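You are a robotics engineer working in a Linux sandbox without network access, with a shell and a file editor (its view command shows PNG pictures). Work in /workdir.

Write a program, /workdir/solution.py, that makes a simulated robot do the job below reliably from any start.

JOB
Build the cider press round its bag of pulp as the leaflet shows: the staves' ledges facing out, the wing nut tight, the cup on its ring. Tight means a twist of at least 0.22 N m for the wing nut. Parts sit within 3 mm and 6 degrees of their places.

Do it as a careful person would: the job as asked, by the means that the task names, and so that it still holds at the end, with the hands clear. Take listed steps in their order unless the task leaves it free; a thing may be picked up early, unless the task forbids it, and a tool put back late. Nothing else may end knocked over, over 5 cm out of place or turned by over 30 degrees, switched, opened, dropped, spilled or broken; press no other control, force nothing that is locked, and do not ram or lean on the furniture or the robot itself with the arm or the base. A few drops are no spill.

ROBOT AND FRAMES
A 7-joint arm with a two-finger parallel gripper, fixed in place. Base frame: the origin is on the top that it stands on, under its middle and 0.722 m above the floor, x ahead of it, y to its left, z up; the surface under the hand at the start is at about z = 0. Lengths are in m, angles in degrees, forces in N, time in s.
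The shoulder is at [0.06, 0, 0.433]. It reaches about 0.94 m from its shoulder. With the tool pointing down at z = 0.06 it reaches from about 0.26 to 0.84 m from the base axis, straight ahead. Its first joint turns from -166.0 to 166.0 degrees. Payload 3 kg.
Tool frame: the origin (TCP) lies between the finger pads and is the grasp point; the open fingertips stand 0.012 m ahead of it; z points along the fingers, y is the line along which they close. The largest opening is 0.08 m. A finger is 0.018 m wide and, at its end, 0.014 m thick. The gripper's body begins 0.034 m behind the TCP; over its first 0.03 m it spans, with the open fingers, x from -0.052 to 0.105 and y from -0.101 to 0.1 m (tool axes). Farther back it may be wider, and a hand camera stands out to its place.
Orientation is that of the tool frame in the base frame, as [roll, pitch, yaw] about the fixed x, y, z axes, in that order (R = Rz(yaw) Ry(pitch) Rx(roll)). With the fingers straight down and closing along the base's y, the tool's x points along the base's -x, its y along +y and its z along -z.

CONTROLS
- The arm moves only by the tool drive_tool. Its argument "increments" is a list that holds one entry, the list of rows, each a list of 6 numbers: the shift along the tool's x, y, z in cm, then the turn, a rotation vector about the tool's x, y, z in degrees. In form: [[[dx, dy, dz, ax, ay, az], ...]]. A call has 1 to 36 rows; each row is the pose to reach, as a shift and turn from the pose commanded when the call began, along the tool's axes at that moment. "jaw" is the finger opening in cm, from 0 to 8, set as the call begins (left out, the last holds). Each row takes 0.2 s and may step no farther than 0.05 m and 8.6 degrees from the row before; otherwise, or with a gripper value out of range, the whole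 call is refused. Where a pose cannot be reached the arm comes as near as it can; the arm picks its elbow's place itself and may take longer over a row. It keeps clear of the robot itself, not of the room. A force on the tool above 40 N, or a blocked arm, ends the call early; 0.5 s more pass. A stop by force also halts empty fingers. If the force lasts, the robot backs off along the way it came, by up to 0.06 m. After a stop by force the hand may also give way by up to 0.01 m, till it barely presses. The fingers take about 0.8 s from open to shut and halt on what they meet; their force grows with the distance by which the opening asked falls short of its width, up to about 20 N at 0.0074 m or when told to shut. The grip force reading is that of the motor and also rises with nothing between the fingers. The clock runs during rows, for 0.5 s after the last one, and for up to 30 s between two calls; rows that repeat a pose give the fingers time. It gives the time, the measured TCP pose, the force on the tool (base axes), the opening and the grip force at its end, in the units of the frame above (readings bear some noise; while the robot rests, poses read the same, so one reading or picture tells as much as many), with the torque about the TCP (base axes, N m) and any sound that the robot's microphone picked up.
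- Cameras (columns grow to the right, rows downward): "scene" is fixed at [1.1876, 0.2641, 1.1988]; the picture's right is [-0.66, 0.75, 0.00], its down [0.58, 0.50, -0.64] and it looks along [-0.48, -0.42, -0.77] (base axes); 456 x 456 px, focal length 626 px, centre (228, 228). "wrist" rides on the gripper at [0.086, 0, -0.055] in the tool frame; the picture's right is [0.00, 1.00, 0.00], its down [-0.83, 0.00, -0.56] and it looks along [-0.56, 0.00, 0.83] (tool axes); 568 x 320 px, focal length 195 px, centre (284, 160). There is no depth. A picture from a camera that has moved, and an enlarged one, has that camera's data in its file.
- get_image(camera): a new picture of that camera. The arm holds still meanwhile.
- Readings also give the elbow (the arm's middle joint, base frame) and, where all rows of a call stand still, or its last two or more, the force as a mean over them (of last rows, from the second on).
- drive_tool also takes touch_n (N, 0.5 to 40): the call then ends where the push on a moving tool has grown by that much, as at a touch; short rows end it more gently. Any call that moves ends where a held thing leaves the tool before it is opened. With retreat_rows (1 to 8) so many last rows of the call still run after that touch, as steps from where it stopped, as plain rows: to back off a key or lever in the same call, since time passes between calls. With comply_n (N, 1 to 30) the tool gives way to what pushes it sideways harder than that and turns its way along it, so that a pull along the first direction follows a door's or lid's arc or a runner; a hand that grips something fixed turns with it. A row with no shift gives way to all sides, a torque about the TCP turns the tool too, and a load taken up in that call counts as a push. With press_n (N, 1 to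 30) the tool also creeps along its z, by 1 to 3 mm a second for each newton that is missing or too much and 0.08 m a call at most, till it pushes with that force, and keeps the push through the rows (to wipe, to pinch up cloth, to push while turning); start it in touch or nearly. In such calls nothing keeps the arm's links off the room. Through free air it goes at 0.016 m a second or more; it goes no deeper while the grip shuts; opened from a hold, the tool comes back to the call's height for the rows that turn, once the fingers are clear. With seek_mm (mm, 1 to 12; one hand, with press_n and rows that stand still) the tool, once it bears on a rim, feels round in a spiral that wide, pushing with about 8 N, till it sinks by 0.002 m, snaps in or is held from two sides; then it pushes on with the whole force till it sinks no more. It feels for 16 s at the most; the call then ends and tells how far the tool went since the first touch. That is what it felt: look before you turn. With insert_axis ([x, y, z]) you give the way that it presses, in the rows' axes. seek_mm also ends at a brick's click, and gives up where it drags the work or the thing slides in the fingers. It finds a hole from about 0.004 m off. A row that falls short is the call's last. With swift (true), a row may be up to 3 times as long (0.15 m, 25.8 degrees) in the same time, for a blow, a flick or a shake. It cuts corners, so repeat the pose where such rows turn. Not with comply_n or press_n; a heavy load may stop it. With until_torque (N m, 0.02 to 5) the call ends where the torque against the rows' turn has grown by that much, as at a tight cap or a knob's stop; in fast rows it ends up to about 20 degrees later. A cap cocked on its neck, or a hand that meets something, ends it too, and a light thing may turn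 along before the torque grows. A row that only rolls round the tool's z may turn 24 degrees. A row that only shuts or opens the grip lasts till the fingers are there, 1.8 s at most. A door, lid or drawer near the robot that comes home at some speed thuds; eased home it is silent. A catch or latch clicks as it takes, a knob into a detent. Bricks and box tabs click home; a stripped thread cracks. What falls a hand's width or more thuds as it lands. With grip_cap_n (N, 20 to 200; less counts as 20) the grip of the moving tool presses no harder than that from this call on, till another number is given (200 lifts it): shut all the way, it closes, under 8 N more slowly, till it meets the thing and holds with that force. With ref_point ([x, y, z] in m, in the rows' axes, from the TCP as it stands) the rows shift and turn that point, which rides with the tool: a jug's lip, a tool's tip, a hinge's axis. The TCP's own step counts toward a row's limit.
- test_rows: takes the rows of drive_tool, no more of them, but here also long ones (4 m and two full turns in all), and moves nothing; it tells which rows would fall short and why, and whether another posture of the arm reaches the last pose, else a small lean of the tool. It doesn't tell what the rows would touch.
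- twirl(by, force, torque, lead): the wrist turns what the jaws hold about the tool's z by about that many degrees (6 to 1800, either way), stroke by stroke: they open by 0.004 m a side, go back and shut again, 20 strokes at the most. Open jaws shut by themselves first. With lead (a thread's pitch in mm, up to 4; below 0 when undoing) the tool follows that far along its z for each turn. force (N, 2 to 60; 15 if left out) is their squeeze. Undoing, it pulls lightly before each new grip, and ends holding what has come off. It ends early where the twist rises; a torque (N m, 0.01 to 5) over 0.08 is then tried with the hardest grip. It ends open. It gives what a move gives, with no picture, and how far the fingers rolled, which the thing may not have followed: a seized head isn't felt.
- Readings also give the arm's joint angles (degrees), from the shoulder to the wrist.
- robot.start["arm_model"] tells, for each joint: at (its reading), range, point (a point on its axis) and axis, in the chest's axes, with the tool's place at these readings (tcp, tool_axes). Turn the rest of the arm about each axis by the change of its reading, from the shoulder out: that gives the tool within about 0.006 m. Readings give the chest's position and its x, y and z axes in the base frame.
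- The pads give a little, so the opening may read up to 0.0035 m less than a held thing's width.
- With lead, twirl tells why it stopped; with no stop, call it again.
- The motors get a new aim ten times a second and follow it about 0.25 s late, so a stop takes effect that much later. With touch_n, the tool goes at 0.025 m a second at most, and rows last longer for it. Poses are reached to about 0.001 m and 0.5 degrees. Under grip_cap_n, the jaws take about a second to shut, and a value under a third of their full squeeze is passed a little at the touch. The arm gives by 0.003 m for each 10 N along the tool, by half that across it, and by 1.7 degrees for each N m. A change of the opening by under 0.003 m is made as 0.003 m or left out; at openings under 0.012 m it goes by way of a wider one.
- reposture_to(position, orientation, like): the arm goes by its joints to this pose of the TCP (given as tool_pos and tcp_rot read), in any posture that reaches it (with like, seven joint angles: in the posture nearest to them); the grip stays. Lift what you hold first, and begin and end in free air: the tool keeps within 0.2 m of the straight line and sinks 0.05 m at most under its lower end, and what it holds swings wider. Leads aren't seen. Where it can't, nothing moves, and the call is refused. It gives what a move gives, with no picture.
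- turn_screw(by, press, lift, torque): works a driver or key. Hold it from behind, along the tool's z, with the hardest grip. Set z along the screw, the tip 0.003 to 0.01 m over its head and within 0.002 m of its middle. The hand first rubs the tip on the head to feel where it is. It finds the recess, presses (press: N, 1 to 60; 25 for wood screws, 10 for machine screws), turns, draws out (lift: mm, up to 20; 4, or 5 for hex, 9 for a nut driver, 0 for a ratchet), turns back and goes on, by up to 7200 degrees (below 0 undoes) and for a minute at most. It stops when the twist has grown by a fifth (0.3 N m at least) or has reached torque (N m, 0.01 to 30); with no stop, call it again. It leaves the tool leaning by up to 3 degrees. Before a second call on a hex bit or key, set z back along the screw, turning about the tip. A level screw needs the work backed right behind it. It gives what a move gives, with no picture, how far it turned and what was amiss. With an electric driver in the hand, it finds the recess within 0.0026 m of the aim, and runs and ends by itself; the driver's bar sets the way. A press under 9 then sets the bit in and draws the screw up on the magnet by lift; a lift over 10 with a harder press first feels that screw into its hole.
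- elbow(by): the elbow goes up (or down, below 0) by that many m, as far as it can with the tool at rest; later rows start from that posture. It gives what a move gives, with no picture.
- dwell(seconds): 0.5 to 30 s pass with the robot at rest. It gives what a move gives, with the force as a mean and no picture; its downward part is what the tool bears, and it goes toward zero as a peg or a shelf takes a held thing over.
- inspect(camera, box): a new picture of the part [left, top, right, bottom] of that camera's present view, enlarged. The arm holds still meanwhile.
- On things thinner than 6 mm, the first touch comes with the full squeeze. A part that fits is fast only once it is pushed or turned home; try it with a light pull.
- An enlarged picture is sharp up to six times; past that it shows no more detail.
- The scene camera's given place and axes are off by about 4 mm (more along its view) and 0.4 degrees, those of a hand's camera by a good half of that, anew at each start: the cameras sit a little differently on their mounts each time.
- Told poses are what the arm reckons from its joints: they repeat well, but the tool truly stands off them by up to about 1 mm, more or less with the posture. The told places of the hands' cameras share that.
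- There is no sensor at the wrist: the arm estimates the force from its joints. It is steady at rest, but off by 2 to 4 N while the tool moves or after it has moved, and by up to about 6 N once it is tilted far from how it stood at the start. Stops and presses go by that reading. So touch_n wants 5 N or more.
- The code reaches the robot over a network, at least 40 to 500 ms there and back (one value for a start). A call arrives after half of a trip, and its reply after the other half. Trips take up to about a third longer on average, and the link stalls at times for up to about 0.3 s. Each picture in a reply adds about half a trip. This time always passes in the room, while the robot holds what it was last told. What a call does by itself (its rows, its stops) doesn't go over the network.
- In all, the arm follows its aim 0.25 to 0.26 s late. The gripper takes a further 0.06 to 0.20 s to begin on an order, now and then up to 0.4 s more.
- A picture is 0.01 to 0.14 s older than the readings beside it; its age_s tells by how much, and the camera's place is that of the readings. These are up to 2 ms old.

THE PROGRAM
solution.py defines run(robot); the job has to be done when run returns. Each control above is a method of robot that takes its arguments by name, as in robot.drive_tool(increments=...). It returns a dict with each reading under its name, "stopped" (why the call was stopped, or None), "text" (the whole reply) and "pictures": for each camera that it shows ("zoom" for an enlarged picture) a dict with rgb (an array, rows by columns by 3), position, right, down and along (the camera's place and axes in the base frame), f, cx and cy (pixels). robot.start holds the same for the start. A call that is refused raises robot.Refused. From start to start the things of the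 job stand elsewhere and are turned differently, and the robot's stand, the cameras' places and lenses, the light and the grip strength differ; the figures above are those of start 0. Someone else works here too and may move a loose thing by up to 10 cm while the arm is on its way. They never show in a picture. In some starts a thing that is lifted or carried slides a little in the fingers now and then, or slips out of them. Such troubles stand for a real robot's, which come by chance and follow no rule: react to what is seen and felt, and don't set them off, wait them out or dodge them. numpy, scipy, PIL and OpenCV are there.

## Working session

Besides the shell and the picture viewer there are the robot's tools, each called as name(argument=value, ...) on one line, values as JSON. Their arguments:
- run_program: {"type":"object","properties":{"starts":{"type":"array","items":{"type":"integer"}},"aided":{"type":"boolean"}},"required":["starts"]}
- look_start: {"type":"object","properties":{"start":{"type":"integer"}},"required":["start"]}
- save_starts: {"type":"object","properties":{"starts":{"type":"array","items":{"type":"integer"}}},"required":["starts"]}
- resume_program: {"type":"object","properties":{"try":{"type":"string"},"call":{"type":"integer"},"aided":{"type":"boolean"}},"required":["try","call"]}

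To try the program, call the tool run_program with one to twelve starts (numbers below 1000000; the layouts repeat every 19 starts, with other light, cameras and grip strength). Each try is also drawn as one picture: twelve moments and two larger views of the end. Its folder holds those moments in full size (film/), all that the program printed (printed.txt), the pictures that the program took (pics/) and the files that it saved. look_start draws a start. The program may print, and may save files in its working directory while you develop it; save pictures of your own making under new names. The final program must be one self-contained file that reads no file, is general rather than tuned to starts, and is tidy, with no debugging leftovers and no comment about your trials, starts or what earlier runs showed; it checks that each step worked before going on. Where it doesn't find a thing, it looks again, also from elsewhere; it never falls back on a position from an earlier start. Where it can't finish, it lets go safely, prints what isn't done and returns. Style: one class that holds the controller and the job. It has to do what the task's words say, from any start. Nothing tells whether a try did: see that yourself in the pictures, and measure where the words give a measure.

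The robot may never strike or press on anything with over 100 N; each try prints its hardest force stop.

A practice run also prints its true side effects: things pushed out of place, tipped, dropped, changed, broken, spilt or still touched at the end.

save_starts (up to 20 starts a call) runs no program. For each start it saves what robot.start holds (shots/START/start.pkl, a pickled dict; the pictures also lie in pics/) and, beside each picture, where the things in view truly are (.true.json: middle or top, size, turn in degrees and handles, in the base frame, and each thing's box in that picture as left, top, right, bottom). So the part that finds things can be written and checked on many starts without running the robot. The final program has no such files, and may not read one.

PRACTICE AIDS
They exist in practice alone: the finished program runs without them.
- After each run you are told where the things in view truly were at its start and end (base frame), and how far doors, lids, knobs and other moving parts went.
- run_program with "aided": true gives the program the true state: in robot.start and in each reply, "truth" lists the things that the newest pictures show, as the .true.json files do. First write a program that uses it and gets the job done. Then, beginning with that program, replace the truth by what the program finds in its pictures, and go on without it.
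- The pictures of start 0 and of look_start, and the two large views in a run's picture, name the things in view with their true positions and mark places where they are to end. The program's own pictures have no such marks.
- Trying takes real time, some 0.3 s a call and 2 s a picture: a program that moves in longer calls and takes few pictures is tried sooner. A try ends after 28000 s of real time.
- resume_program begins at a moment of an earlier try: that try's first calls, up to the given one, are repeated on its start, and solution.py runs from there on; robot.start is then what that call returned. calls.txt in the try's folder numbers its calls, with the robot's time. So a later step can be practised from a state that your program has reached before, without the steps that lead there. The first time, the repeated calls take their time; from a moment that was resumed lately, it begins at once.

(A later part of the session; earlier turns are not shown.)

```bash
cd /workdir && export OMP_NUM_THREADS=1 OPENBLAS_NUM_THREADS=1; python3 - <<'E'
p='/workdir/dev/p4_shapes.py'
s=open(p).read()
a=s.index("@lru_cache(maxsize=None)\ndef hand_shape"); b=s.index("# Balls that cover the hand")
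s=s[:a]+'''@lru_cache(maxsize=None)
def hand_shape(opening, sweep=0):
    """The hand in the tool frame, its fingers that many mm apart, with the room that it sweeps in backing off."""
    body = np.r_[box(-18, 18, -96, 96, -33, -33), box(-21, 21, -105, 105, -45, -45), box(-32, 32, -105, 105, -112, -100)]
    camera = np.array([(92 + x, y, -63 + z) for y in (-16, 16) for x, z in ((20, -3), (3, 20), (-20, 3), (-3, -20))])
    bracket = np.r_[box(20, 20, -9, 9, -100, -86), box(85, 85, -9, 9, -74, -58)]
    solids = [*fingers(opening), body, box(-53, -30, -18, 18, -82, -41), camera, bracket, box(-46, 46, -96, 46, -155, -108)]
    return make_shape([], [np.r_[solid, solid - sweep * Z] for solid in solids], grain=200)


'''+s[b:]
open(p,'w').write(s)
E
cat > dev/p4b_grips.py <<'E'


# ---------------------------------------------------------------- grips and places, in mm

PAD_POINTS = np.array([(x, 0, z) for x in np.arange(-7.5, 8) for z in np.arange(-6, 11.5)])
ALL_ROUND, FROM_ABOVE = range(-180, 180, 10), range(-60, 61, 10)


def pinches(frame, width, faces, xs, zs, tilts, final=lambda x, z, tilt, roll: False, cost=0.0):
    """Grips that close along the frame's y on faces (x0, x1, z0, z1), with the TCP at each x and z.

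    The hand leans by the tilt toward the frame's x. Only final grips may put a part in its place.
    """
    grips, faces = [], np.array(faces)[:, None]
    frame = pose(frame[:3, 3] * MM, frame[:3, :3])
    for tilt, roll in product(tilts, (0, 180)):
        axes = turn(Y, tilt) @ turn(X, 180) @ turn(Z, roll)
        for x, z in product(xs, zs):
            pad = (carry(axes, PAD_POINTS) + (x, 0, z))[:, [0, 2]]
            contact = pad[((pad >= faces[..., [0, 2]]) & (pad < faces[..., [1, 3]])).all(2).any(0)]
            firmness = np.linalg.norm(contact.std(0)) if len(contact) > 7 else 0
            if firmness > 2.8 and len(contact) > 8 * min(np.ptp(faces[0, 0, :2]), 7):
                grips.append(Record(pose=frame @ shift(x * MM, 0, z * MM) @ axes, width=width * MM,
                                    contact=carry(frame, MM * np.insert(contact.mean(0), 1, 0)),
                                    final=final(x, z, tilt, roll), cost=cost + (7 / firmness) ** 2))
    return grips


def round_pinches(width, height, zs, yaws, final):
    return [grip for yaw in yaws for grip in pinches(turn(Z, yaw), width, [(-0.5, 0.5, 0, height)], [0], zs, FROM_ABOVE, final)]


@lru_cache(maxsize=None)
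def grips_for(name):
    """All grips on a part, the firmest and best balanced first."""
    def upto(most):
        return lambda x, z, tilt, roll: abs(tilt) <= most

    if name == "stave":
        side, back = [(-6.5, 6.5, 0, 83), (-6.5, 1.7, 83, 103)], [(-15.9, 15.9, 0, 83)]
        grips = [*pinches(np.eye(4), 31.8, side, (-2, 1.5, 4, 6), (95, 99), range(-50, 51, 10),
                          lambda x, z, tilt, roll: 0 <= tilt <= 30 and not roll),
                 *pinches(np.eye(4), 31.8, side, (-9.5, -7, 0, 7, 9.5), (72, 50, 25), ALL_ROUND),
                 *pinches(shift(-2.4) @ turn(Z, 90), 8.2, [(-15.9, 15.9, 83, 101)], (-8, 0, 8), (97, 101), ALL_ROUND),
                 *pinches(turn(Z, 90), 13, back, (-10, 0, 10), (70, 50, 25), ALL_ROUND)]
    elif name == "hoop":
        grips = [*[grip for yaw in (0, 180) for grip in
                   pinches(turn(Z, yaw), 14, [(68.5, 90, 0, 16)], (80, 83), (14, 17), FROM_ABOVE, upto(30))],
                 *[grip for yaw in (30, 60, 90, 120, 150) for side in (0, 180) for grip in
                   pinches(turn(Z, yaw + side) @ shift(66.9) @ turn(Z, 90), 3.2, [(-9, 9, 0, 16)], [0], (14, 17), (-20, 0, 20))]]
    elif name == "half plate":
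        grips = [*pinches(shift(26) @ turn(Z, 90), 14, [(-35.5, 35.5, 11, 28)], (-28, -22, -16, 0, 16, 22, 28),
                          (25, 28, 31, 34), FROM_ABOVE, upto(60)),
                 *pinches(shift(26), 71, [(-7, 7, 11, 28)], [0], (25, 28), FROM_ABOVE)]
    elif name == "block":
        grips = pinches(np.eye(4), 20, [(-43, 43, 0, 20)], (-34, -26, -20, 0, 20, 26, 34), (15, 18, 21), FROM_ABOVE, upto(50))
    elif name == "disc":
        grips = round_pinches(56, 12, (8.5, 11, 13.5), range(0, 180, 20), upto(20))
    elif name == "cup":
        grips = round_pinches(50, 36, (26, 31), range(0, 180, 20), upto(60))
    else:
        grips = [*round_pinches(30, 26, (16, 20), [0], upto(0)), *round_pinches(30, 26, (16, 20), (-25, 25), upto(-1))]
    middle = SHAPES[name].core.mean(0)
    for grip in grips:
        grip.cost += np.linalg.norm(grip.contact - middle) / 0.05
        grip.clear = None
    return sorted(grips, key=lambda grip: grip.cost)


def clears_part(name, grip):
    """Whether the hand can come into that grip without meeting the part itself."""
    if grip.clear is None:
        skin = carry(inverse(grip.pose), SHAPES[name].skin)
        grip.clear = depth_in(hand_shape(round(grip.width / MM) + 5, 60), skin).min() > 0.8 * MM
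    return grip.clear


def seat(name, yaw, place, way, symmetry):
    """Where a part belongs in the stand's frame, and the way there as offsets from that place."""
    def at(offset):
        return turn(Z, yaw) @ pose(np.add(place, offset) * MM)

    return Record(name=name, pose=at(0), way=[at(offset) for offset in way],
                  twins=[turn(Z, a) for a in range(0, 360, symmetry)])


LEAFLET = [
    *[seat("stave", yaw, (60.7, 0, 65), [(3, 0, 112), (0, 0, 23), (0, 0, 0)], 360)
      for yaw in (0, 90, 180, 270, 45, 135, 225, 315)],
    seat("hoop", 0, (0, 0, 148), [(0, 0, 90), (0, 0, 28), (0, 0, 0)], 180),
    *[seat("half plate", yaw, (0.8, 0, 147), [(4, 0, 60), (0.4, 0, 29), (0, 0, 0)], 360) for yaw in (0, 180)],
    *[seat("block", yaw, (0, 18.8, 175), [(0, 4, 50), (0, 0, 7), (0, 0, 0)], 180) for yaw in (0, 180)],
    seat("disc", 0, (0, 0, 195), [(0, 0, 60), (0, 0, 32), (0, 0, 0)], 20),
    seat("wing nut", 0, (0, 0, 220), [(0, 0, 40), (0, 0, 7), (0, 0, 0)], 30),
    seat("cup", 0, (117, 0, 15.8), [(45, 0, 70), (32, 0, 4), (0, 0, 4), (0, 0, 0)], 20),
]
E
python3 - <<'E'
p='/workdir/dev/p6_control.py'
s=open(p).read()
a=s.index("    def ground(self"); b=s.index("    def room(self")
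s=s[:a]+'''    def floor(self, points):
        """Height up to which the room under the points counts as taken."""
        return ground(self.mat, points, 0.004) if self.mat else np.full(points.shape[:-1], 0.29)

'''+s[b:]
s=s.replace("above = centres[..., 2] - np.maximum(self.ground(centres), self.unknown_below)","above = centres[..., 2] - self.floor(centres)").replace("        self.unknown_below = 0.29\n","")
a=s.index("    def hand_room"); b=s.index("    def strain")
s=s[:a]+'''    def hand_room(self, tool, opening, points, sweep=0):
        """Free space round the hand's true shape, up to 0.02 m. The fingertips may go near the ground."""
        hand = hand_shape(round(opening / MM), sweep)
        corners = carry(tool, hand.corners)
        height = corners[:, 2] - self.floor(corners)
        least = min(0.02, np.where(hand.corners[:, 2] > 0, 8 * (height - 0.7 * MM), height).min())
        if least < 0:
            return least
        local = carry(inverse(tool), points)
        local = local[((local > hand.low - least) & (local < hand.high + least)).all(1)]
        return min(least, depth_in(hand, local).min(initial=1.0))

'''+s[b:]
a=s.index("    def postures"); b=s.index("    def way_is_free")
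s=s[:a]+'''    def postures(self, *tools):
        """The rows of postures that take the tool through those poses, the easiest first."""
        joints = np.stack([solve_arm(tool, ROLLS).reshape(-1, 7) for tool in tools], 1)
        valid = ((joints > self.limits[0] + 4) & (joints < self.limits[1] - 4)).all((1, 2)) & (joints[..., 3] > 36).all(1)
        joints = joints[valid & (np.abs(np.diff(joints, axis=1)) < 50).all((1, 2))]
        return joints[np.argsort(self.strain(joints).max(1))]

'''+s[b:]
s=s.replace("joints = self.postures(tool)[:12]","joints = self.postures(tool)[:12, 0]")
open(p,'w').write(s)
E
cat > dev/p7_plan.py <<'E'

    # ------------------------------------------------------------ choosing grips

    def station(self, name, ways, grip, clutter, seated):
        """How the hand can serve a part at the end of one of its ways: come or go open, go or come loaded."""
        tool = ways[0][-1] @ grip.pose
        if tool[2, 2] > -0.45 or not clears_part(name, grip) or not len(self.postures(tool)):
            return None
        points = clutter.data[clutter.query_ball_point(tool[:3, 3] - 0.07 * tool[:3, 2], 0.25)]
        least, options = (1.3 if seated else 2.5) * MM, []
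        for play in (0.002, 0.004) if seated else (0.0035, 0.006, 0.01):
            opening = min(grip.width + 2 * play, 0.08)
            room = self.hand_room(tool, opening, points, 70)
            if room < least:
                break
            options.append((0.006 / room + (0.002 if seated else 0.006) / play, opening, room))
        if not options:
            return None
        cost, opening, room = min(options)
        for rank, way in enumerate(ways):
            parts = [twisted(a, twist_between(a, b) * share) for a, b in zip(way, way[1:]) for share in (0, 0.4, 0.7, 0.9)]
            if any(self.hand_room(at @ grip.pose, grip.width, points) < least for at in parts):
                continue
            if not seated and not self.lifts_clear(name, parts, way[-1], clutter):
                continue
            for back in (0.1, 0.06):
                hover = tool @ shift(z=-back)
                for joints in self.postures(hover, tool, *[at @ grip.pose for at in way[-2::-1]])[:24:3]:
                    if self.arm_room(joints, clutter).min() > 0.01 and self.air(hover[None], clutter)[0] > 0:
                        cost += self.strain(joints).max() + 2 * (1 + tool[2, 2]) + 0.3 * rank + 5 * (0.1 - back)
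                        return Record(way=way, opening=opening, room=room, back=back, joints=joints, cost=cost)
        return None

    def lifts_clear(self, name, poses, rest, clutter):
        skin = thinned(SHAPES[name].skin, 0.008)
        gaps = [clutter.query(carry(at, skin), distance_upper_bound=0.01)[0].min() for at in [*poses, rest]]
        return min(gaps) >= min(gaps[-1] - MM, 0.004)

    def ways_to(self, at, grip):
        """Ways by which a loose part can come down to that pose, or be lifted from it."""
        back = -(at @ grip.pose)[:3, 2] * (X + Y)
        raised = [[shift(z=height) @ at, at] for height in (0.13, 0.07)]
        return raised + [[pose(0.1 * back + 0.09 * Z) @ at, pose(0.05 * back + 0.012 * Z) @ at, shift(z=0.008) @ at, at]]

    def best_move(self, name, start, goals, clutter):
        """The best grip and ways to take a part from its start to one of the goals."""
        best, tried = None, 0
        for grip in grips_for(name):
            if best and (tried > 40 or grip.cost + 2 > best.cost):
                break
            if goals[0].seat and not grip.final:
                continue
            pick = self.served(name, start, grip, clutter)
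            tried += bool(pick and best)
            for goal in goals if pick else ():
                if best and grip.cost + pick.cost + 0.9 > best.cost:
                    break
                drop = self.served(name, goal, grip, clutter)
                if drop and (not best or grip.cost + pick.cost + drop.cost < best.cost):
                    best = Record(grip=grip, pick=pick, drop=drop, goal=goal, cost=grip.cost + pick.cost + drop.cost)
        return best

    def served(self, name, site, grip, clutter):
        key = (site.pose @ grip.pose).round(4).tobytes()
        if key not in site.stations:
            site.stations[key] = self.station(name, site.ways or self.ways_to(site.pose, grip), grip, clutter, bool(site.seat))
        return site.stations[key]

    def free_spot(self, thing, clutter):
        """A level, handy place with room all round, to set a part down and grip it anew."""
        spots = lattice(self.mat.pose @ shift(0, 0.07), 0.45, 0.3, 0.02).reshape(-1, 3)
        border = 0.07 if thing.name == "hoop" else 0.045
        spots = spots[ground(self.mat, spots, border) == ground(self.mat, spots, -border)]
        spots[:, 2] = ground(self.mat, spots)
        room = np.minimum(cKDTree(clutter.data[:, :2]).query(spots[:, :2])[0], 0.16)
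        reach = np.linalg.norm((spots - SHOULDER)[:, :2], axis=1)
        return spots[np.argmax(room - 3 * (reach - 0.48) ** 2 + self.random.normal(0, 0.003, len(spots)))]

    def plan(self, thing, seat):
        """The next move for a part: to its seat, or first to a spot where it can be gripped better."""
        name, clutter = thing.name, self.clutter(thing)
        start, stations = site(thing.pose), {}
        seats = [site(self.stand.pose @ seat.pose @ twin, [[self.stand.pose @ at @ twin for at in seat.way]], seat, stations)
                 for twin in seat.twins]
        direct = self.best_move(name, start, seats, clutter)
        if direct and direct.pick.cost < 5:
            return direct
        spot = pose(self.free_spot(thing, clutter))
        yaws = range(0, 360, 30 if len(seat.twins) < 15 else 360)
        upright = [site(spot @ turn(Z, yaw) @ resting(thing.shape, UPRIGHT)) for yaw in yaws]
        if len(yaws) == 1:
            upright = [site(upright[0].pose @ twin, stations=upright[0].stations) for twin in seat.twins]
        move = self.onward(name, start, upright, seats, clutter)
        if direct and (not move or direct.pick.cost < move.pick.cost + 2):
            return direct
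        if not move and thing.pose[2, 2] < 0.7:
            level = resting(thing.shape, squared(thing.pose))
            move = self.onward(name, start, [site(spot @ turn(Z, yaw) @ level) for yaw in range(0, 360, 30)], upright, clutter)
        return move

    def onward(self, name, start, stages, goals, clutter):
        """The best move to one of the stages from which there is a move on to the goals."""
        while stages:
            move = self.best_move(name, start, stages, clutter)
            after = move and self.best_move(name, move.goal, goals, clutter)
            if not move or (after and after.pick.cost < 4):
                return move
            stages = [stage for stage in stages if stage is not move.goal]
        return None
E
cat >> dev/p4b_grips.py <<'E'


def site(at, ways=None, seat=None, stations=None):
    """A pose at which a part lies or is to lie, with what is known of how the hand can serve it there."""
    return Record(pose=at, ways=ways, seat=seat, stations={} if stations is None else stations)


def squared(at):
    """The attitude, turned by the least that brings one of its axes upright."""
    up = at[:3, np.abs(at[2, :3]).argmax()]
    return pose(axes=Rotation.align_vectors([Z * np.sign(up[2])], [up])[0].as_matrix() @ at[:3, :3])
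E
cat >> dev/devlib.py <<'E'
ALL=('p1_geom','dbg','p2_arm','p3_vision','p4_shapes','p4b_grips','p5_find','p6_control','p7_plan')
E
cat > dev/t_plan.py <<'E'
import sys; sys.path.insert(0,'/workdir/dev')
from devlib import *
G=load(*ALL); globals().update(G)
V='-v' in sys.argv
def tilt(T): return angle(T[:3,2],-Z)
for s in [int(a) for a in sys.argv[1:] if a!='-v']:
    st=pickle.load(open(f'shots/{s}/start.pkl','rb')); c=CiderPress(Record(start=st))
    F=[make_thing(*x) for x in pickle.load(open('data/found%d.pk'%s,'rb'))]
    c.things+=F; c.mat=F[-1]; c.stand=F[0]; loose=F[1:-1]; t0=time.time(); out=[]
    for seat in LEAFLET:
        cand=sorted([t for t in loose if t.name==seat.name],key=lambda t:np.linalg.norm((t.pose-c.stand.pose)[:2,3]))
        txt=''
        for k in range(4):
            t1=time.time(); m=None
            for th in cand:
                m=c.plan(th,seat)
                if m: break
            if not m: txt+='FAIL %s'%cand[0].pose[:3,3].round(2); th=cand[0]; th.pose=c.stand.pose@seat.pose; break
            d='%.0f/%.0f c%.1f+%.1f+%.1f r%.0f/%.1f'%(tilt(th.pose@m.grip.pose),tilt(m.goal.pose@m.grip.pose),m.grip.cost,m.pick.cost,m.drop.cost,m.pick.room*1e3,m.drop.room*1e3)
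            if V: print(seat.name,'seat' if m.goal.seat else 'STAGE',d,'tcp',(m.grip.pose[:3,3]*1e3).round(),'open',m.pick.opening,m.drop.opening,m.pick.joints[1].round(),m.drop.joints[1].round(),'%.1fs'%(time.time()-t1))
            th.pose=m.goal.pose; cand=[th]; txt+=('>' if not m.goal.seat else '.')+('(%.0f)'%m.pick.cost if m.pick.cost>5 else '')
            if m.goal.seat: break
        loose=[t for t in loose if t is not th]; out.append(seat.name[:2]+txt)
    print(s,'%.0fs'%(time.time()-t0),*out,flush=True)
E
python3 dev/t_plan.py -v 0
```

```text
stave seat 0/0 c2.1+0.9+2.1 r20/7.7 tcp [ 6.  0. 95.] open 0.0518 0.0398 [-21.  29.  -1. 140.   3.  12.  72.] [ 22.  27. -57. 148.  56.  28. -84.] 1.0s
stave seat 10/10 c2.2+1.0+1.1 r19/10.1 tcp [ 6.  0. 95.] open 0.0518 0.0398 [ -44.   48.   -1.   96.   10.   43. -144.] [ -51.   24.    4.  129.    9.   35. -144.] 0.4s
stave STAGE 1/0 c2.7+1.1+0.9 r12/20.0 tcp [10.  0. 25.] open 0.0518 0.0518 [-13.  44.   1. 131.  -3.   6. -72.] [  -8.   42.    0.  142.    2.   -4. -162.] 2.1s
stave STAGE 30/60 c1.9+3.7+1.9 r3/20.0 tcp [10.  0. 72.] open 0.0518 0.0518 [ -12.   40.    6.  141. -154.   32. -186.] [-1. 54. -6. 99. -1. 87. -6.] 1.6s
stave seat 10/10 c1.9+0.9+1.7 r20/7.7 tcp [ 2.  0. 95.] open 0.0518 0.0398 [  -7.   27.   -1.  144.   -3.   20. -186.] [ -63.   28.   28.  126.  -29.   41. -192.] 0.5s
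stave STAGE 1/0 c1.8+0.9+0.9 r19/20.0 tcp [-10.   0.  72.] open 0.0518 0.0518 [ -6.  48.   1. 121.   1.  10.  84.] [  -7.   43.    0.  137.   -1.    0. -156.] 1.9s
stave STAGE 30/60 c1.9+2.7+1.9 r3/20.0 tcp [-10.   0.  72.] open 0.0518 0.0518 [ -16.   47.    5.  118.    8.   44. -168.] [-8. 54.  4. 99. -6. 88.  0.] 1.6s
stave seat 0/0 c2.0+1.2+2.4 r20/5.7 tcp [ 4.  0. 95.] open 0.0518 0.0398 [ -6.  26.   0. 151.  -0.   3.  -6.] [ 25.  24. -50. 147.  48.  25.  24.] 0.5s
stave seat 0/0 c2.9+0.9+3.8 r20/2.3 tcp [ 6.  0. 99.] open 0.0518 0.0398 [-42.  56.   4.  81.  -4.  43.  -6.] [-94.  23.  40. 142. -36.  25. -66.] 0.4s
stave seat 0/0 c2.9+1.0+3.1 r20/2.3 tcp [ 6.  0. 99.] open 0.0518 0.0398 [ -44.   68.   22.   63.  -25.   53. -186.] [ -41.   24.    1.  130.   -1.   26. -174.] 0.2s
stave seat 0/0 c2.9+0.9+3.4 r20/2.3 tcp [ 6.  0. 99.] open 0.0518 0.0398 [-9. 54. -1. 86.  1. 39. 66.] [-28.  18.  -4. 141.   3.  21. 102.] 0.3s
stave STAGE 20/20 c1.2+1.2+1.0 r20/20.0 tcp [ 0.  0. 72.] open 0.0518 0.0518 [  -9.   80.   -7.   44.  -10.   41. -132.] [ -0.  34.  -4. 132.   2.  34.  -6.] 1.1s
stave seat 0/0 c2.9+0.9+4.0 r20/2.3 tcp [ 6.  0. 99.] open 0.0518 0.0398 [  -6.   27.   -0.  146.    0.    7. -186.] [ 37.  30. -65. 150.  62.  31. -36.] 0.4s
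hoop STAGE 1/0 c3.0+1.2+0.9 r20/20.0 tcp [33. 58. 17.] open 0.023200000000000002 0.023200000000000002 [-22.  83.  -7.  43.   9.  54. -84.] [ -4.  47.  -0. 124.   1.   9.  84.] 2.2s
hoop seat 10/10 c3.3+1.1+1.7 r20/7.5 tcp [-83.   0.  17.] open 0.034 0.022 [ 26.  45. -20. 144. -25. -11.  96.] [ -61.   29.   27.  123.  -28.   43. -192.] 0.9s
half plate seat 30/30 c3.2+3.0+4.4 r5/1.7 tcp [26. 22. 34.] open 0.034 0.022 [-16.  42. -35. 147.  66.  47. -24.] [-51.  22.   1. 128.  23.  56.  24.] 8.3s
half plate seat 40/40 c3.9+2.0+4.9 r20/1.8 tcp [26. 22. 34.] open 0.034 0.022 [-15.  56. -46. 145.  65.  65. -36.] [  49.   53.  -58.  147.   52.    4. -138.] 3.8s
block seat 10/10 c1.8+1.0+1.9 r17/4.4 tcp [-26.   0.  18.] open 0.04 0.028 [-74.  39.  -2. 141.  -3.  10.  -6.] [-37.  18.  -2. 132.  -9.  39. -30.] 1.8s
block seat 10/10 c1.7+1.9+4.8 r15/1.6 tcp [20.  0. 18.] open 0.04 0.024 [-132.   45.    8.  135. -149.   -6. -150.] [-24.  15. -11. 137.  -4.  37. -30.] 1.3s
disc seat 0/0 c6.0+6.1+3.2 r3/3.2 tcp [ 0.  0. 13.] open 0.076 0.064 [-121.   40.    8.  153. -159.   14.  -30.] [-112.   29.   67.  141.  -47.   37.   -6.] 1.4s
wing nut seat 0/0 c1.9+2.0+1.8 r19/13.0 tcp [ 0.  0. 16.] open 0.05 0.038 [ -94.   45.   -7.  128. -146.   -9. -132.] [-134.  -56.   95.  138.   69.   62. -114.] 0.5s
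cup seat 21/20 c1.6+1.6+1.9 r20/7.4 tcp [ 0.  0. 26.] open 0.07 0.058 [ 41.  55. -32. 143. 140.   9. -36.] [-116.   55.   36.  138. -122.   10.   30.] 3.4s
0 36s st. st. st>>. st>>. st. st. st. st>. ho>. ha. ha. bl. bl. di.(6) wi. cu.
```

```bash
cd /workdir && ls -la . dev && wc -l dev/p*.py
```

```text
.:
total 44
drwxr-xr-x  9 agent agent 4096 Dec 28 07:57 .
drwxr-xr-x 22 root  root  4096 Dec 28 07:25 ..
drwxr-xr-x  2 agent agent 4096 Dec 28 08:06 data
drwxr-xr-x  3 agent agent 4096 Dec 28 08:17 dev
drwxr-xr-x  2 agent agent 4096 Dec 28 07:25 pics
drwxr-xr-x 28 agent agent 4096 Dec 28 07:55 runs
drwxr-xr-x 21 agent agent 4096 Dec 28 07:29 shots
-rw-r--r--  1 agent agent 1044 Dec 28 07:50 solution.py
drwxr-xr-x  3 agent agent 4096 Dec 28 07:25 start0
drwxr-xr-x  2 agent agent 4096 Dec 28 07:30 tools

dev:
total 120
drwxr-xr-x 3 agent agent  4096 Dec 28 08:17 .
drwxr-xr-x 9 agent agent  4096 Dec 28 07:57 ..
drwxr-xr-x 2 agent agent  4096 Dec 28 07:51 __pycache__
-rw-r--r-- 1 agent agent  3273 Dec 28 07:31 base.py
-rw-r--r-- 1 agent agent  2375 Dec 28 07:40 cal_test.py
-rw-r--r-- 1 agent agent    95 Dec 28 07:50 dbg.py
-rw-r--r-- 1 agent agent  4388 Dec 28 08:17 devlib.py
-rw-r--r-- 1 agent agent  7060 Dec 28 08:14 p1_geom.py
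-rw-r--r-- 1 agent agent  3260 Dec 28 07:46 p2_arm.py
-rw-r--r-- 1 agent agent  9650 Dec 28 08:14 p3_vision.py
-rw-r--r-- 1 agent agent  4883 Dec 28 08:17 p4_shapes.py
-rw-r--r-- 1 agent agent  5721 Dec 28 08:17 p4b_grips.py
-rw-r--r-- 1 agent agent 10154 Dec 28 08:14 p5_find.py
-rw-r--r-- 1 agent agent 13070 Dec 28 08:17 p6_control.py
-rw-r--r-- 1 agent agent  6261 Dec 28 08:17 p7_plan.py
-rw-r--r-- 1 agent agent   553 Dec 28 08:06 show_found.py
-rw-r--r-- 1 agent agent  1148 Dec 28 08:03 t_find.py
-rw-r--r-- 1 agent agent  1579 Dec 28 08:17 t_plan.py
  171 dev/p1_geom.py
   69 dev/p2_arm.py
  186 dev/p3_vision.py
   97 dev/p4_shapes.py
  107 dev/p4b_grips.py
  198 dev/p5_find.py
  244 dev/p6_control.py
  109 dev/p7_plan.py
 1181 total
```

```bash
cd /workdir && cat dev/devlib.py dev/dbg.py dev/p1_geom.py dev/p2_arm.py
```

```text
import sys,glob,pickle,json,time,os
def load(*names):
    g={}
    src='\n'.join(open('/workdir/dev/%s.py'%n).read() for n in names)
    open('/tmp/_cat.py','w').write(src)
    exec(compile(src,'/tmp/_cat.py','exec'),g)
    return {k:v for k,v in g.items() if not k.startswith('__')}
import numpy as np, cv2
def cam2pic(c): return dict(position=c.c,right=c.R[0],down=c.R[1],along=c.R[2],f=c.f,cx=c.cx,cy=c.cy,rgb=c.rgb)
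def overlay(G,view,things,others=(),scale=2,gain=1.0,crop=None):
    im=np.clip(view.image*gain,0,255).astype(np.uint8)[...,::-1]
    im=cv2.resize(im,None,fx=scale,fy=scale,interpolation=cv2.INTER_CUBIC)
    for t in things:
        e=G['edge_profiles'](view,t,[o for o in others if o is not t],0.001,5)
        if not e: continue
        h=t.shape.half[e.index]@t.pose[:3,:3].T*0.5
        a=(G['project'](view,e.mid-h)+.5)*scale-.5; b=(G['project'](view,e.mid+h)+.5)*scale-.5
        for p,q in zip(a,b): cv2.line(im,tuple((p*16).astype(int).tolist()),tuple((q*16).astype(int).tolist()),(255,255,0),1,cv2.LINE_AA,4)
    return im
def grid(ims,cols,path):
    h=max(i.shape[0] for i in ims); w=max(i.shape[1] for i in ims)
    W=np.zeros((h*((len(ims)+cols-1)//cols),w*cols,3),np.uint8)
    for k,i in enumerate(ims): W[k//cols*h:k//cols*h+i.shape[0],k%cols*w:k%cols*w+i.shape[1]]=i
    cv2.imwrite(path,W)
def fmt(G,T):
    from scipy.spatial.transform import Rotation
    return '%s %s'%((T[:3,3]*1000).round(1),Rotation.from_matrix(T[:3,:3]).as_euler('xyz',degrees=True).round(2))
def paramfit(G,make,P,free,thing,views,iters=3,reach=0.002,prior=2.0,show=True):
    """dev: fit shape parameters together with pose and per-view errors"""
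    globals().update({k:G[k] for k in ('edge_profiles','edge_peaks','lever','twisted','pose','depth_in')})
    from scipy.spatial import cKDTree
    for it in range(iters):
        thing.shape=S=make(P); D=[]
        for k in free:
            Q=dict(P); Q[k]+=0.02; S2=make(Q); d,i=cKDTree(S2.mid).query(S.mid); dd=(S2.mid[i]-S.mid)/0.02; dd[d>1e-4]=0; D.append(dd@thing.pose[:3,:3].T)
        found=[e for e in (edge_profiles(v,thing,[],reach) for v in views) if e]; B=[]
        for k,e in enumerate(found):
            c=e.view.pose; own=-lever(e,c[:3,3])@np.kron(np.eye(2),c[:3,:3])
            B.append(np.c_[np.array([np.sum(d[e.index]*e.across,1) for d in D]).T*prior,lever(e,thing.pose[:3,3])*[.005,.005,.005,.02,.02,.05],np.kron(np.eye(len(found))[k],own*[.0005,.0005,.0005,.001,.001,.001])])
        A=np.concatenate(B); off,st=(np.concatenate(p) for p in zip(*map(edge_peaks,found))); x=np.zeros(A.shape[1]); r=np.arange(len(A))
        for w in (.5,.4,.3,.2,.15,.15):
            L=st**2*np.exp(-.5*((off-(A@x)[:,None])/(w*reach))**2); b=L.argmax(1); W=A.T*L[r,b]/.0004**2; H=W@A+np.eye(len(x)); x=np.linalg.solve(H,W@off[r,b])
        for k,v in zip(free,x): P[k]+=v*prior
        n=len(free); thing.pose=twisted(thing.pose,x[n:n+6]*[.005,.005,.005,.02,.02,.05])
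        for k,e in enumerate(found): e.view.pose=e.view.pose@twisted(np.eye(4),x[n+6+6*k:n+12+6*k]*[.0005,.0005,.0005,.001,.001,.001])
    thing.shape=make(P); sd=np.sqrt(np.diag(np.linalg.inv(H)))*prior
    if show: print(' '.join('%s=%.2f(%.2f)'%(k,P[k],s) for k,s in zip(free,sd)))
def unpack(G,d,mount=None):
    v=G['Record'](told=d['told'],pose=d['told'] if mount is None else d['told']@mount,f=d['f'],centre=d['centre'],size=d['size'],image=d['image'].astype(np.float32),blockers=[])
    v.tool=v.told@G['inverse'](G['CAMERA'])
    v.blockers=[G['Record'](shape=G['finger_shape'](d.get('width',80)),pose=v.tool)]
    return v
def survey(G,s):
    V,W,tr=pickle.load(open('/workdir/data/survey%d.pk'%s,'rb'))
    return [unpack(G,v) for v in V],[unpack(G,v) for v in W],tr
def calsurvey(G,s):
    V,W,tr=survey(G,s); mount,S=pickle.load(open('/workdir/data/mounts.pk','rb'))[s]
    for v in V+W: v.pose=v.told@mount
    return V,W,tr,S
NAMES={'press stand':'stand','packing block':'block','iron disc':'disc','enamel cup':'cup'}
def matsurvey(G,s):
    V,W,tr=survey(G,s); T,mount=pickle.load(open('/workdir/data/mats.pk','rb'))[s]
    for v in V+W: v.pose=v.told@mount
    T=G['pose'](T[:3,3]*[1,1,0])@G['turn'](G['Z'],G['bearing'](T[:3,0]))
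    for t in tr: t['name']=NAMES.get(t['name'],t['name'])
    return V,W,tr,G['make_thing']('mat',T)
ALL=('p1_geom','dbg','p2_arm','p3_vision','p4_shapes','p4b_grips','p5_find','p6_control','p7_plan')
def log(*a):
    print(*[np.round(x,4) if isinstance(x,(np.ndarray,float)) else x for x in a])
"""Builds the cider press round its bag of pulp.

The hand camera finds the parts by fitting their known shapes to the edges in its pictures.
Each part is then gripped in a way that the arm reaches and that keeps the hand clear of
everything else, measured again in the fingers, set down by touch and checked in its place.
Lengths are in metres and angles in degrees, except in the shapes, which are drawn in mm.
"""
from functools import lru_cache
from itertools import product
from types import SimpleNamespace as Record

import cv2
import numpy as np
from scipy.linalg import block_diag
from scipy.ndimage import gaussian_filter1d
from scipy.spatial import ConvexHull, cKDTree
from scipy.spatial.transform import Rotation

MM = 0.001
X, Y, Z = np.eye(3)


# ---------------------------------------------------------------- poses (4 x 4 matrices)

def unit(v):
    v = np.asarray(v, float)
    return v / np.maximum(np.linalg.norm(v, axis=-1, keepdims=True), 1e-12)


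def pose(place=(0, 0, 0), axes=None):
    t = np.eye(4)
    t[:3, 3] = place
    if axes is not None:
        t[:3, :3] = axes
    return t


def shift(x=0.0, y=0.0, z=0.0):
    return pose((x, y, z))


def turn(axis, degrees):
    return pose(axes=Rotation.from_rotvec(np.radians(degrees) * np.asarray(axis)).as_matrix())


def inverse(t):
    return np.linalg.inv(t)


def carry(t, points):
    return np.asarray(points) @ t[:3, :3].T + t[:3, 3]


def twisted(t, twist):
    """The pose shifted by twist[:3] and turned about its own origin by twist[3:] (radians)."""
    return pose(t[:3, 3] + twist[:3], Rotation.from_rotvec(twist[3:]).as_matrix() @ t[:3, :3])


def twist_between(a, b):
    return np.r_[b[:3, 3] - a[:3, 3], Rotation.from_matrix(b[:3, :3] @ a[:3, :3].T).as_rotvec()]


def gap(a, b):
    """Distance and angle between two poses."""
    twist = twist_between(a, b)
    return np.linalg.norm(twist[:3]), np.degrees(np.linalg.norm(twist[3:]))


def angle(u, v):
    return np.degrees(np.arccos(np.clip(np.dot(unit(u), unit(v)), -1, 1)))


def heading(degrees):
    return np.array([np.cos(np.radians(degrees)), np.sin(np.radians(degrees)), 0.0])


def bearing(v):
    return np.degrees(np.arctan2(v[1], v[0]))


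# ---------------------------------------------------------------- shapes (unions of convex solids)

def box(x0, x1, y0, y1, z0, z1):
    return np.array(list(product((x0, x1), (y0, y1), (z0, z1))), float)


def lathe(*profile, sides=24, start=0, end=360):
    """Corners of a round solid, or of a sector of it, from (radius, height) pairs."""
    return np.array([r * heading(a) + h * Z for r, h in profile
                     for a in np.linspace(start, end, sides + 1)])


def tube(inner, outer, z0, z1, sides=36, skip=0):
    step = 360 / sides
    return [lathe((inner, z0), (outer, z0), (inner, z1), (outer, z1), sides=1, start=k * step,
                  end=(k + 1) * step) for k in range(skip, sides - skip)]


def depth_in(shape, points):
    """For each point and solid, how far the point lies outside (below 0: inside) that solid."""
    return np.maximum.reduceat(points @ shape.planes[:, :3].T + shape.planes[:, 3], shape.first, axis=1)


def make_shape(solids, unseen=(), circles=(), piece=6, grain=4):
    """Planes, short edge pieces and skin points of solids.

    The unseen solids give no edges; circles (x, z, radius, facing up 1 or down -1) add some.
    """
    planes, first, edges, rims, faces, corners, core = [], [], [], [], [], [], []
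    for index, solid in enumerate([*solids, *unseen]):
        solid = np.asarray(solid) * MM
        hull = ConvexHull(solid)
        first.append(len(planes))
        planes.extend(np.unique(hull.equations.round(7), axis=0))
        corners.extend(solid[hull.vertices])
        core.extend(np.concatenate(np.linspace(solid.mean(0) + 0 * solid, solid, 5)[:4]))
        for i, (face, beside) in enumerate(zip(hull.simplices, hull.neighbors)):
            for k, j in enumerate(beside):
                n1, n2 = hull.equations[[i, j], :3]
                a, b = solid[np.delete(face, k)]
                if j > i and n1 @ n2 < 0.9:
                    rims.extend(np.linspace(a, b, int(2 * np.linalg.norm(b - a) / (grain * MM)) + 2))
                if j > i and n1 @ n2 < 0.9999 and index < len(solids):
                    count = max(1, round(np.linalg.norm(b - a) / (piece * MM)))
                    edges += [(a + (b - a) * (s + 0.5) / count, (b - a) / (2 * count), n1, n2)
                              for s in range(count)]
            a, b, c = solid[face]
            count = int(np.linalg.norm([a - b, b - c, c - a], axis=1).max() / (grain * MM)) + 1
            u, v = np.triu_indices(count + 1)
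            faces.extend(a + np.outer(u, b - a) / count + np.outer(count - v, c - a) / count)
    shape = Record(planes=np.array(planes), first=np.array(first), corners=np.array(corners),
                   core=thinned(np.array(core), 4 * MM))
    edges = np.array(edges).reshape(-1, 4, 3)
    for out, other in ((2, 3), (3, 2)):
        out, other = edges[:, out], edges[:, other]
        inward = unit(out * np.sum(out * other, 1, keepdims=True) - other)
        edges = edges[depth_in(shape, edges[:, 0] + (0.3 * inward + 0.1 * out) * MM).min(1) > 0]
    for x, z, radius, facing in circles:
        count = max(12, round(2 * np.pi * radius / piece))
        edges = np.r_[edges, [(np.array([x, 0, z]) * MM + radius * MM * heading(a),
                               heading(a + 90) * np.pi * radius * MM / count, facing * Z, facing * Z)
                              for a in np.arange(count) * 360 / count]]
    shape.mid, shape.half, shape.n1, shape.n2 = edges.transpose(1, 0, 2)
    shape.sharp = (np.sum(shape.n1 * shape.n2, 1) < 0.87) | (shape.n1 == shape.n2).all(1)
    shape.skin = np.r_[thinned(np.array(rims), grain * MM / 2), thinned(np.array(faces), grain * MM)]
    shape.low, shape.high = shape.corners.min(0), shape.corners.max(0)
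    shape.centre = (shape.low + shape.high) / 2
    shape.radius = np.linalg.norm(shape.corners - shape.centre, axis=1).max()
    return shape


def thinned(points, cell):
    return points[np.unique(np.round(points / cell), axis=0, return_index=True)[1]]


def hidden(shape, at, eye, points):
    """Which of the points the shape, standing at that pose, hides from the eye."""
    back = inverse(at)
    eye, points = carry(back, eye), carry(back, points)
    ray = points - eye
    share = np.clip(ray @ (shape.centre - eye) / np.sum(ray * ray, 1), 0, 1)
    near = np.linalg.norm(eye + ray * share[:, None] - shape.centre, axis=1) < shape.radius
    result = np.zeros(len(points), bool)
    if near.any():
        start = shape.planes[:, :3] @ eye + shape.planes[:, 3] + 0.15 * MM
        rate = ray[near] @ shape.planes[:, :3].T + 1e-12
        cross = -start / rate
        enter = np.maximum.reduceat(np.where(rate < 0, cross, 0), shape.first, axis=1)
        leave = np.minimum.reduceat(np.where(rate > 0, cross, 1), shape.first, axis=1)
        result[near] = (np.maximum(enter, 0) < np.minimum(leave, 1)).any(1)
    return result


# ---------------------------------------------------------------- the arm's kinematics

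SHOULDER = np.array([0.06, 0.0, 0.433])
UPPER_ARM, FOREARM, ELBOW_OFFSET = 0.316, 0.384, 0.0825
LINKS = [pose(SHOULDER), turn(X, -90), turn(X, 90) @ shift(z=UPPER_ARM),
         turn(X, 90) @ shift(ELBOW_OFFSET), turn(X, -90) @ shift(-ELBOW_OFFSET, 0, FOREARM),
         turn(X, 90), turn(X, 90) @ shift(0.088)]
FLANGE = shift(z=0.207)
READING_SIGN = np.array([1, 1, 1, -1, 1, -1, 1])
READING_ZERO = np.array([0, 0, 0, 0, 0, 180, 180])

# Balls that cover the arm: link, centre in the link's frame (mm), radius (mm).
ARM_BALLS = [(2, 0, 0, -190, 60), (2, 0, 0, -110, 60), (2, 82, 60, 0, 62), (3, 0, 0, 60, 62),
             (3, -82, 80, 0, 62), (4, 0, 0, -220, 60), (4, 0, 50, -160, 55), (4, 0, 80, -100, 42),
             (4, 0, 85, -50, 45), (4, 0, 85, 0, 52), (5, 0, 0, 0, 60), (5, 45, 10, 0, 55),
             (6, 0, 0, -35, 56), (6, 0, 0, 20, 52), (6, 0, 0, 70, 50)]
BALL_LINK = np.array([ball[0] for ball in ARM_BALLS])
BALL_PLACE = np.array([[*ball[1:4], 1000] for ball in ARM_BALLS]) * MM
BALL_SIZE = np.array([ball[4] for ball in ARM_BALLS]) * MM


def spin(radians):
    t = np.zeros(np.shape(radians) + (4, 4))
    t[..., 0, 0] = t[..., 1, 1] = np.cos(radians)
    t[..., 1, 0] = np.sin(radians)
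    t[..., 0, 1] = -t[..., 1, 0]
    t[..., 2, 2] = t[..., 3, 3] = 1
    return t


def link_poses(joints):
    """Poses of the seven links and of the tool for joint readings (..., 7)."""
    q = np.radians(np.asarray(joints) * READING_SIGN + READING_ZERO)
    t, frames = np.eye(4), []
    for k, link in enumerate(LINKS):
        t = t @ link @ spin(q[..., k])
        frames.append(t)
    return np.stack([*frames, t @ FLANGE], -3)


def arm_balls(frames):
    return np.einsum("...kij,kj->...ki", frames[..., BALL_LINK, :3, :], BALL_PLACE)


def solve_arm(tool, rolls):
    """Joint readings (roll, 4 branches, 7) that put the tool there; NaN where none do."""
    q7 = np.radians(rolls + READING_ZERO[6])
    wrist = tool @ inverse(FLANGE) @ spin(-q7) @ inverse(LINKS[6])
    u = np.einsum("nji,nj->ni", wrist[:, :3, :3], SHOULDER - wrist[:, :3, 3])
    upper, fore = complex(-ELBOW_OFFSET, -UPPER_ARM), complex(-ELBOW_OFFSET, FOREARM)
    with np.errstate(invalid="ignore"):
        bend = np.arccos((abs(upper) ** 2 + abs(fore) ** 2 - np.sum(u * u, 1)) / (2 * abs(upper) * abs(fore)))
        q4 = np.angle(upper) - np.angle(fore) + bend
        v = upper * np.exp(-1j * q4) - fore
        lean = np.arcsin(u[:, 2] / v.real)
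    answers = []
    for q5 in (lean, np.pi - lean):
        q6 = np.arctan2(v.imag, v.real * np.cos(q5)) - np.arctan2(u[:, 1], u[:, 0])
        below = LINKS[3] @ spin(q4) @ LINKS[4] @ spin(q5) @ LINKS[5] @ spin(q6)
        r = wrist[:, :3, :3] @ below[:, :3, :3].transpose(0, 2, 1)
        for side in (1, -1):
            answers.append(np.c_[np.arctan2(side * r[:, 1, 2], side * r[:, 0, 2]),
                                 side * np.arccos(np.clip(r[:, 2, 2], -1, 1)),
                                 np.arctan2(side * r[:, 2, 1], -side * r[:, 2, 0]), q4, q5, q6, q7])
    joints = (np.degrees(np.stack(answers, 1)) - READING_ZERO) * READING_SIGN
    joints[..., :6] = (joints[..., :6] + 180) % 360 - 180
    return joints
```

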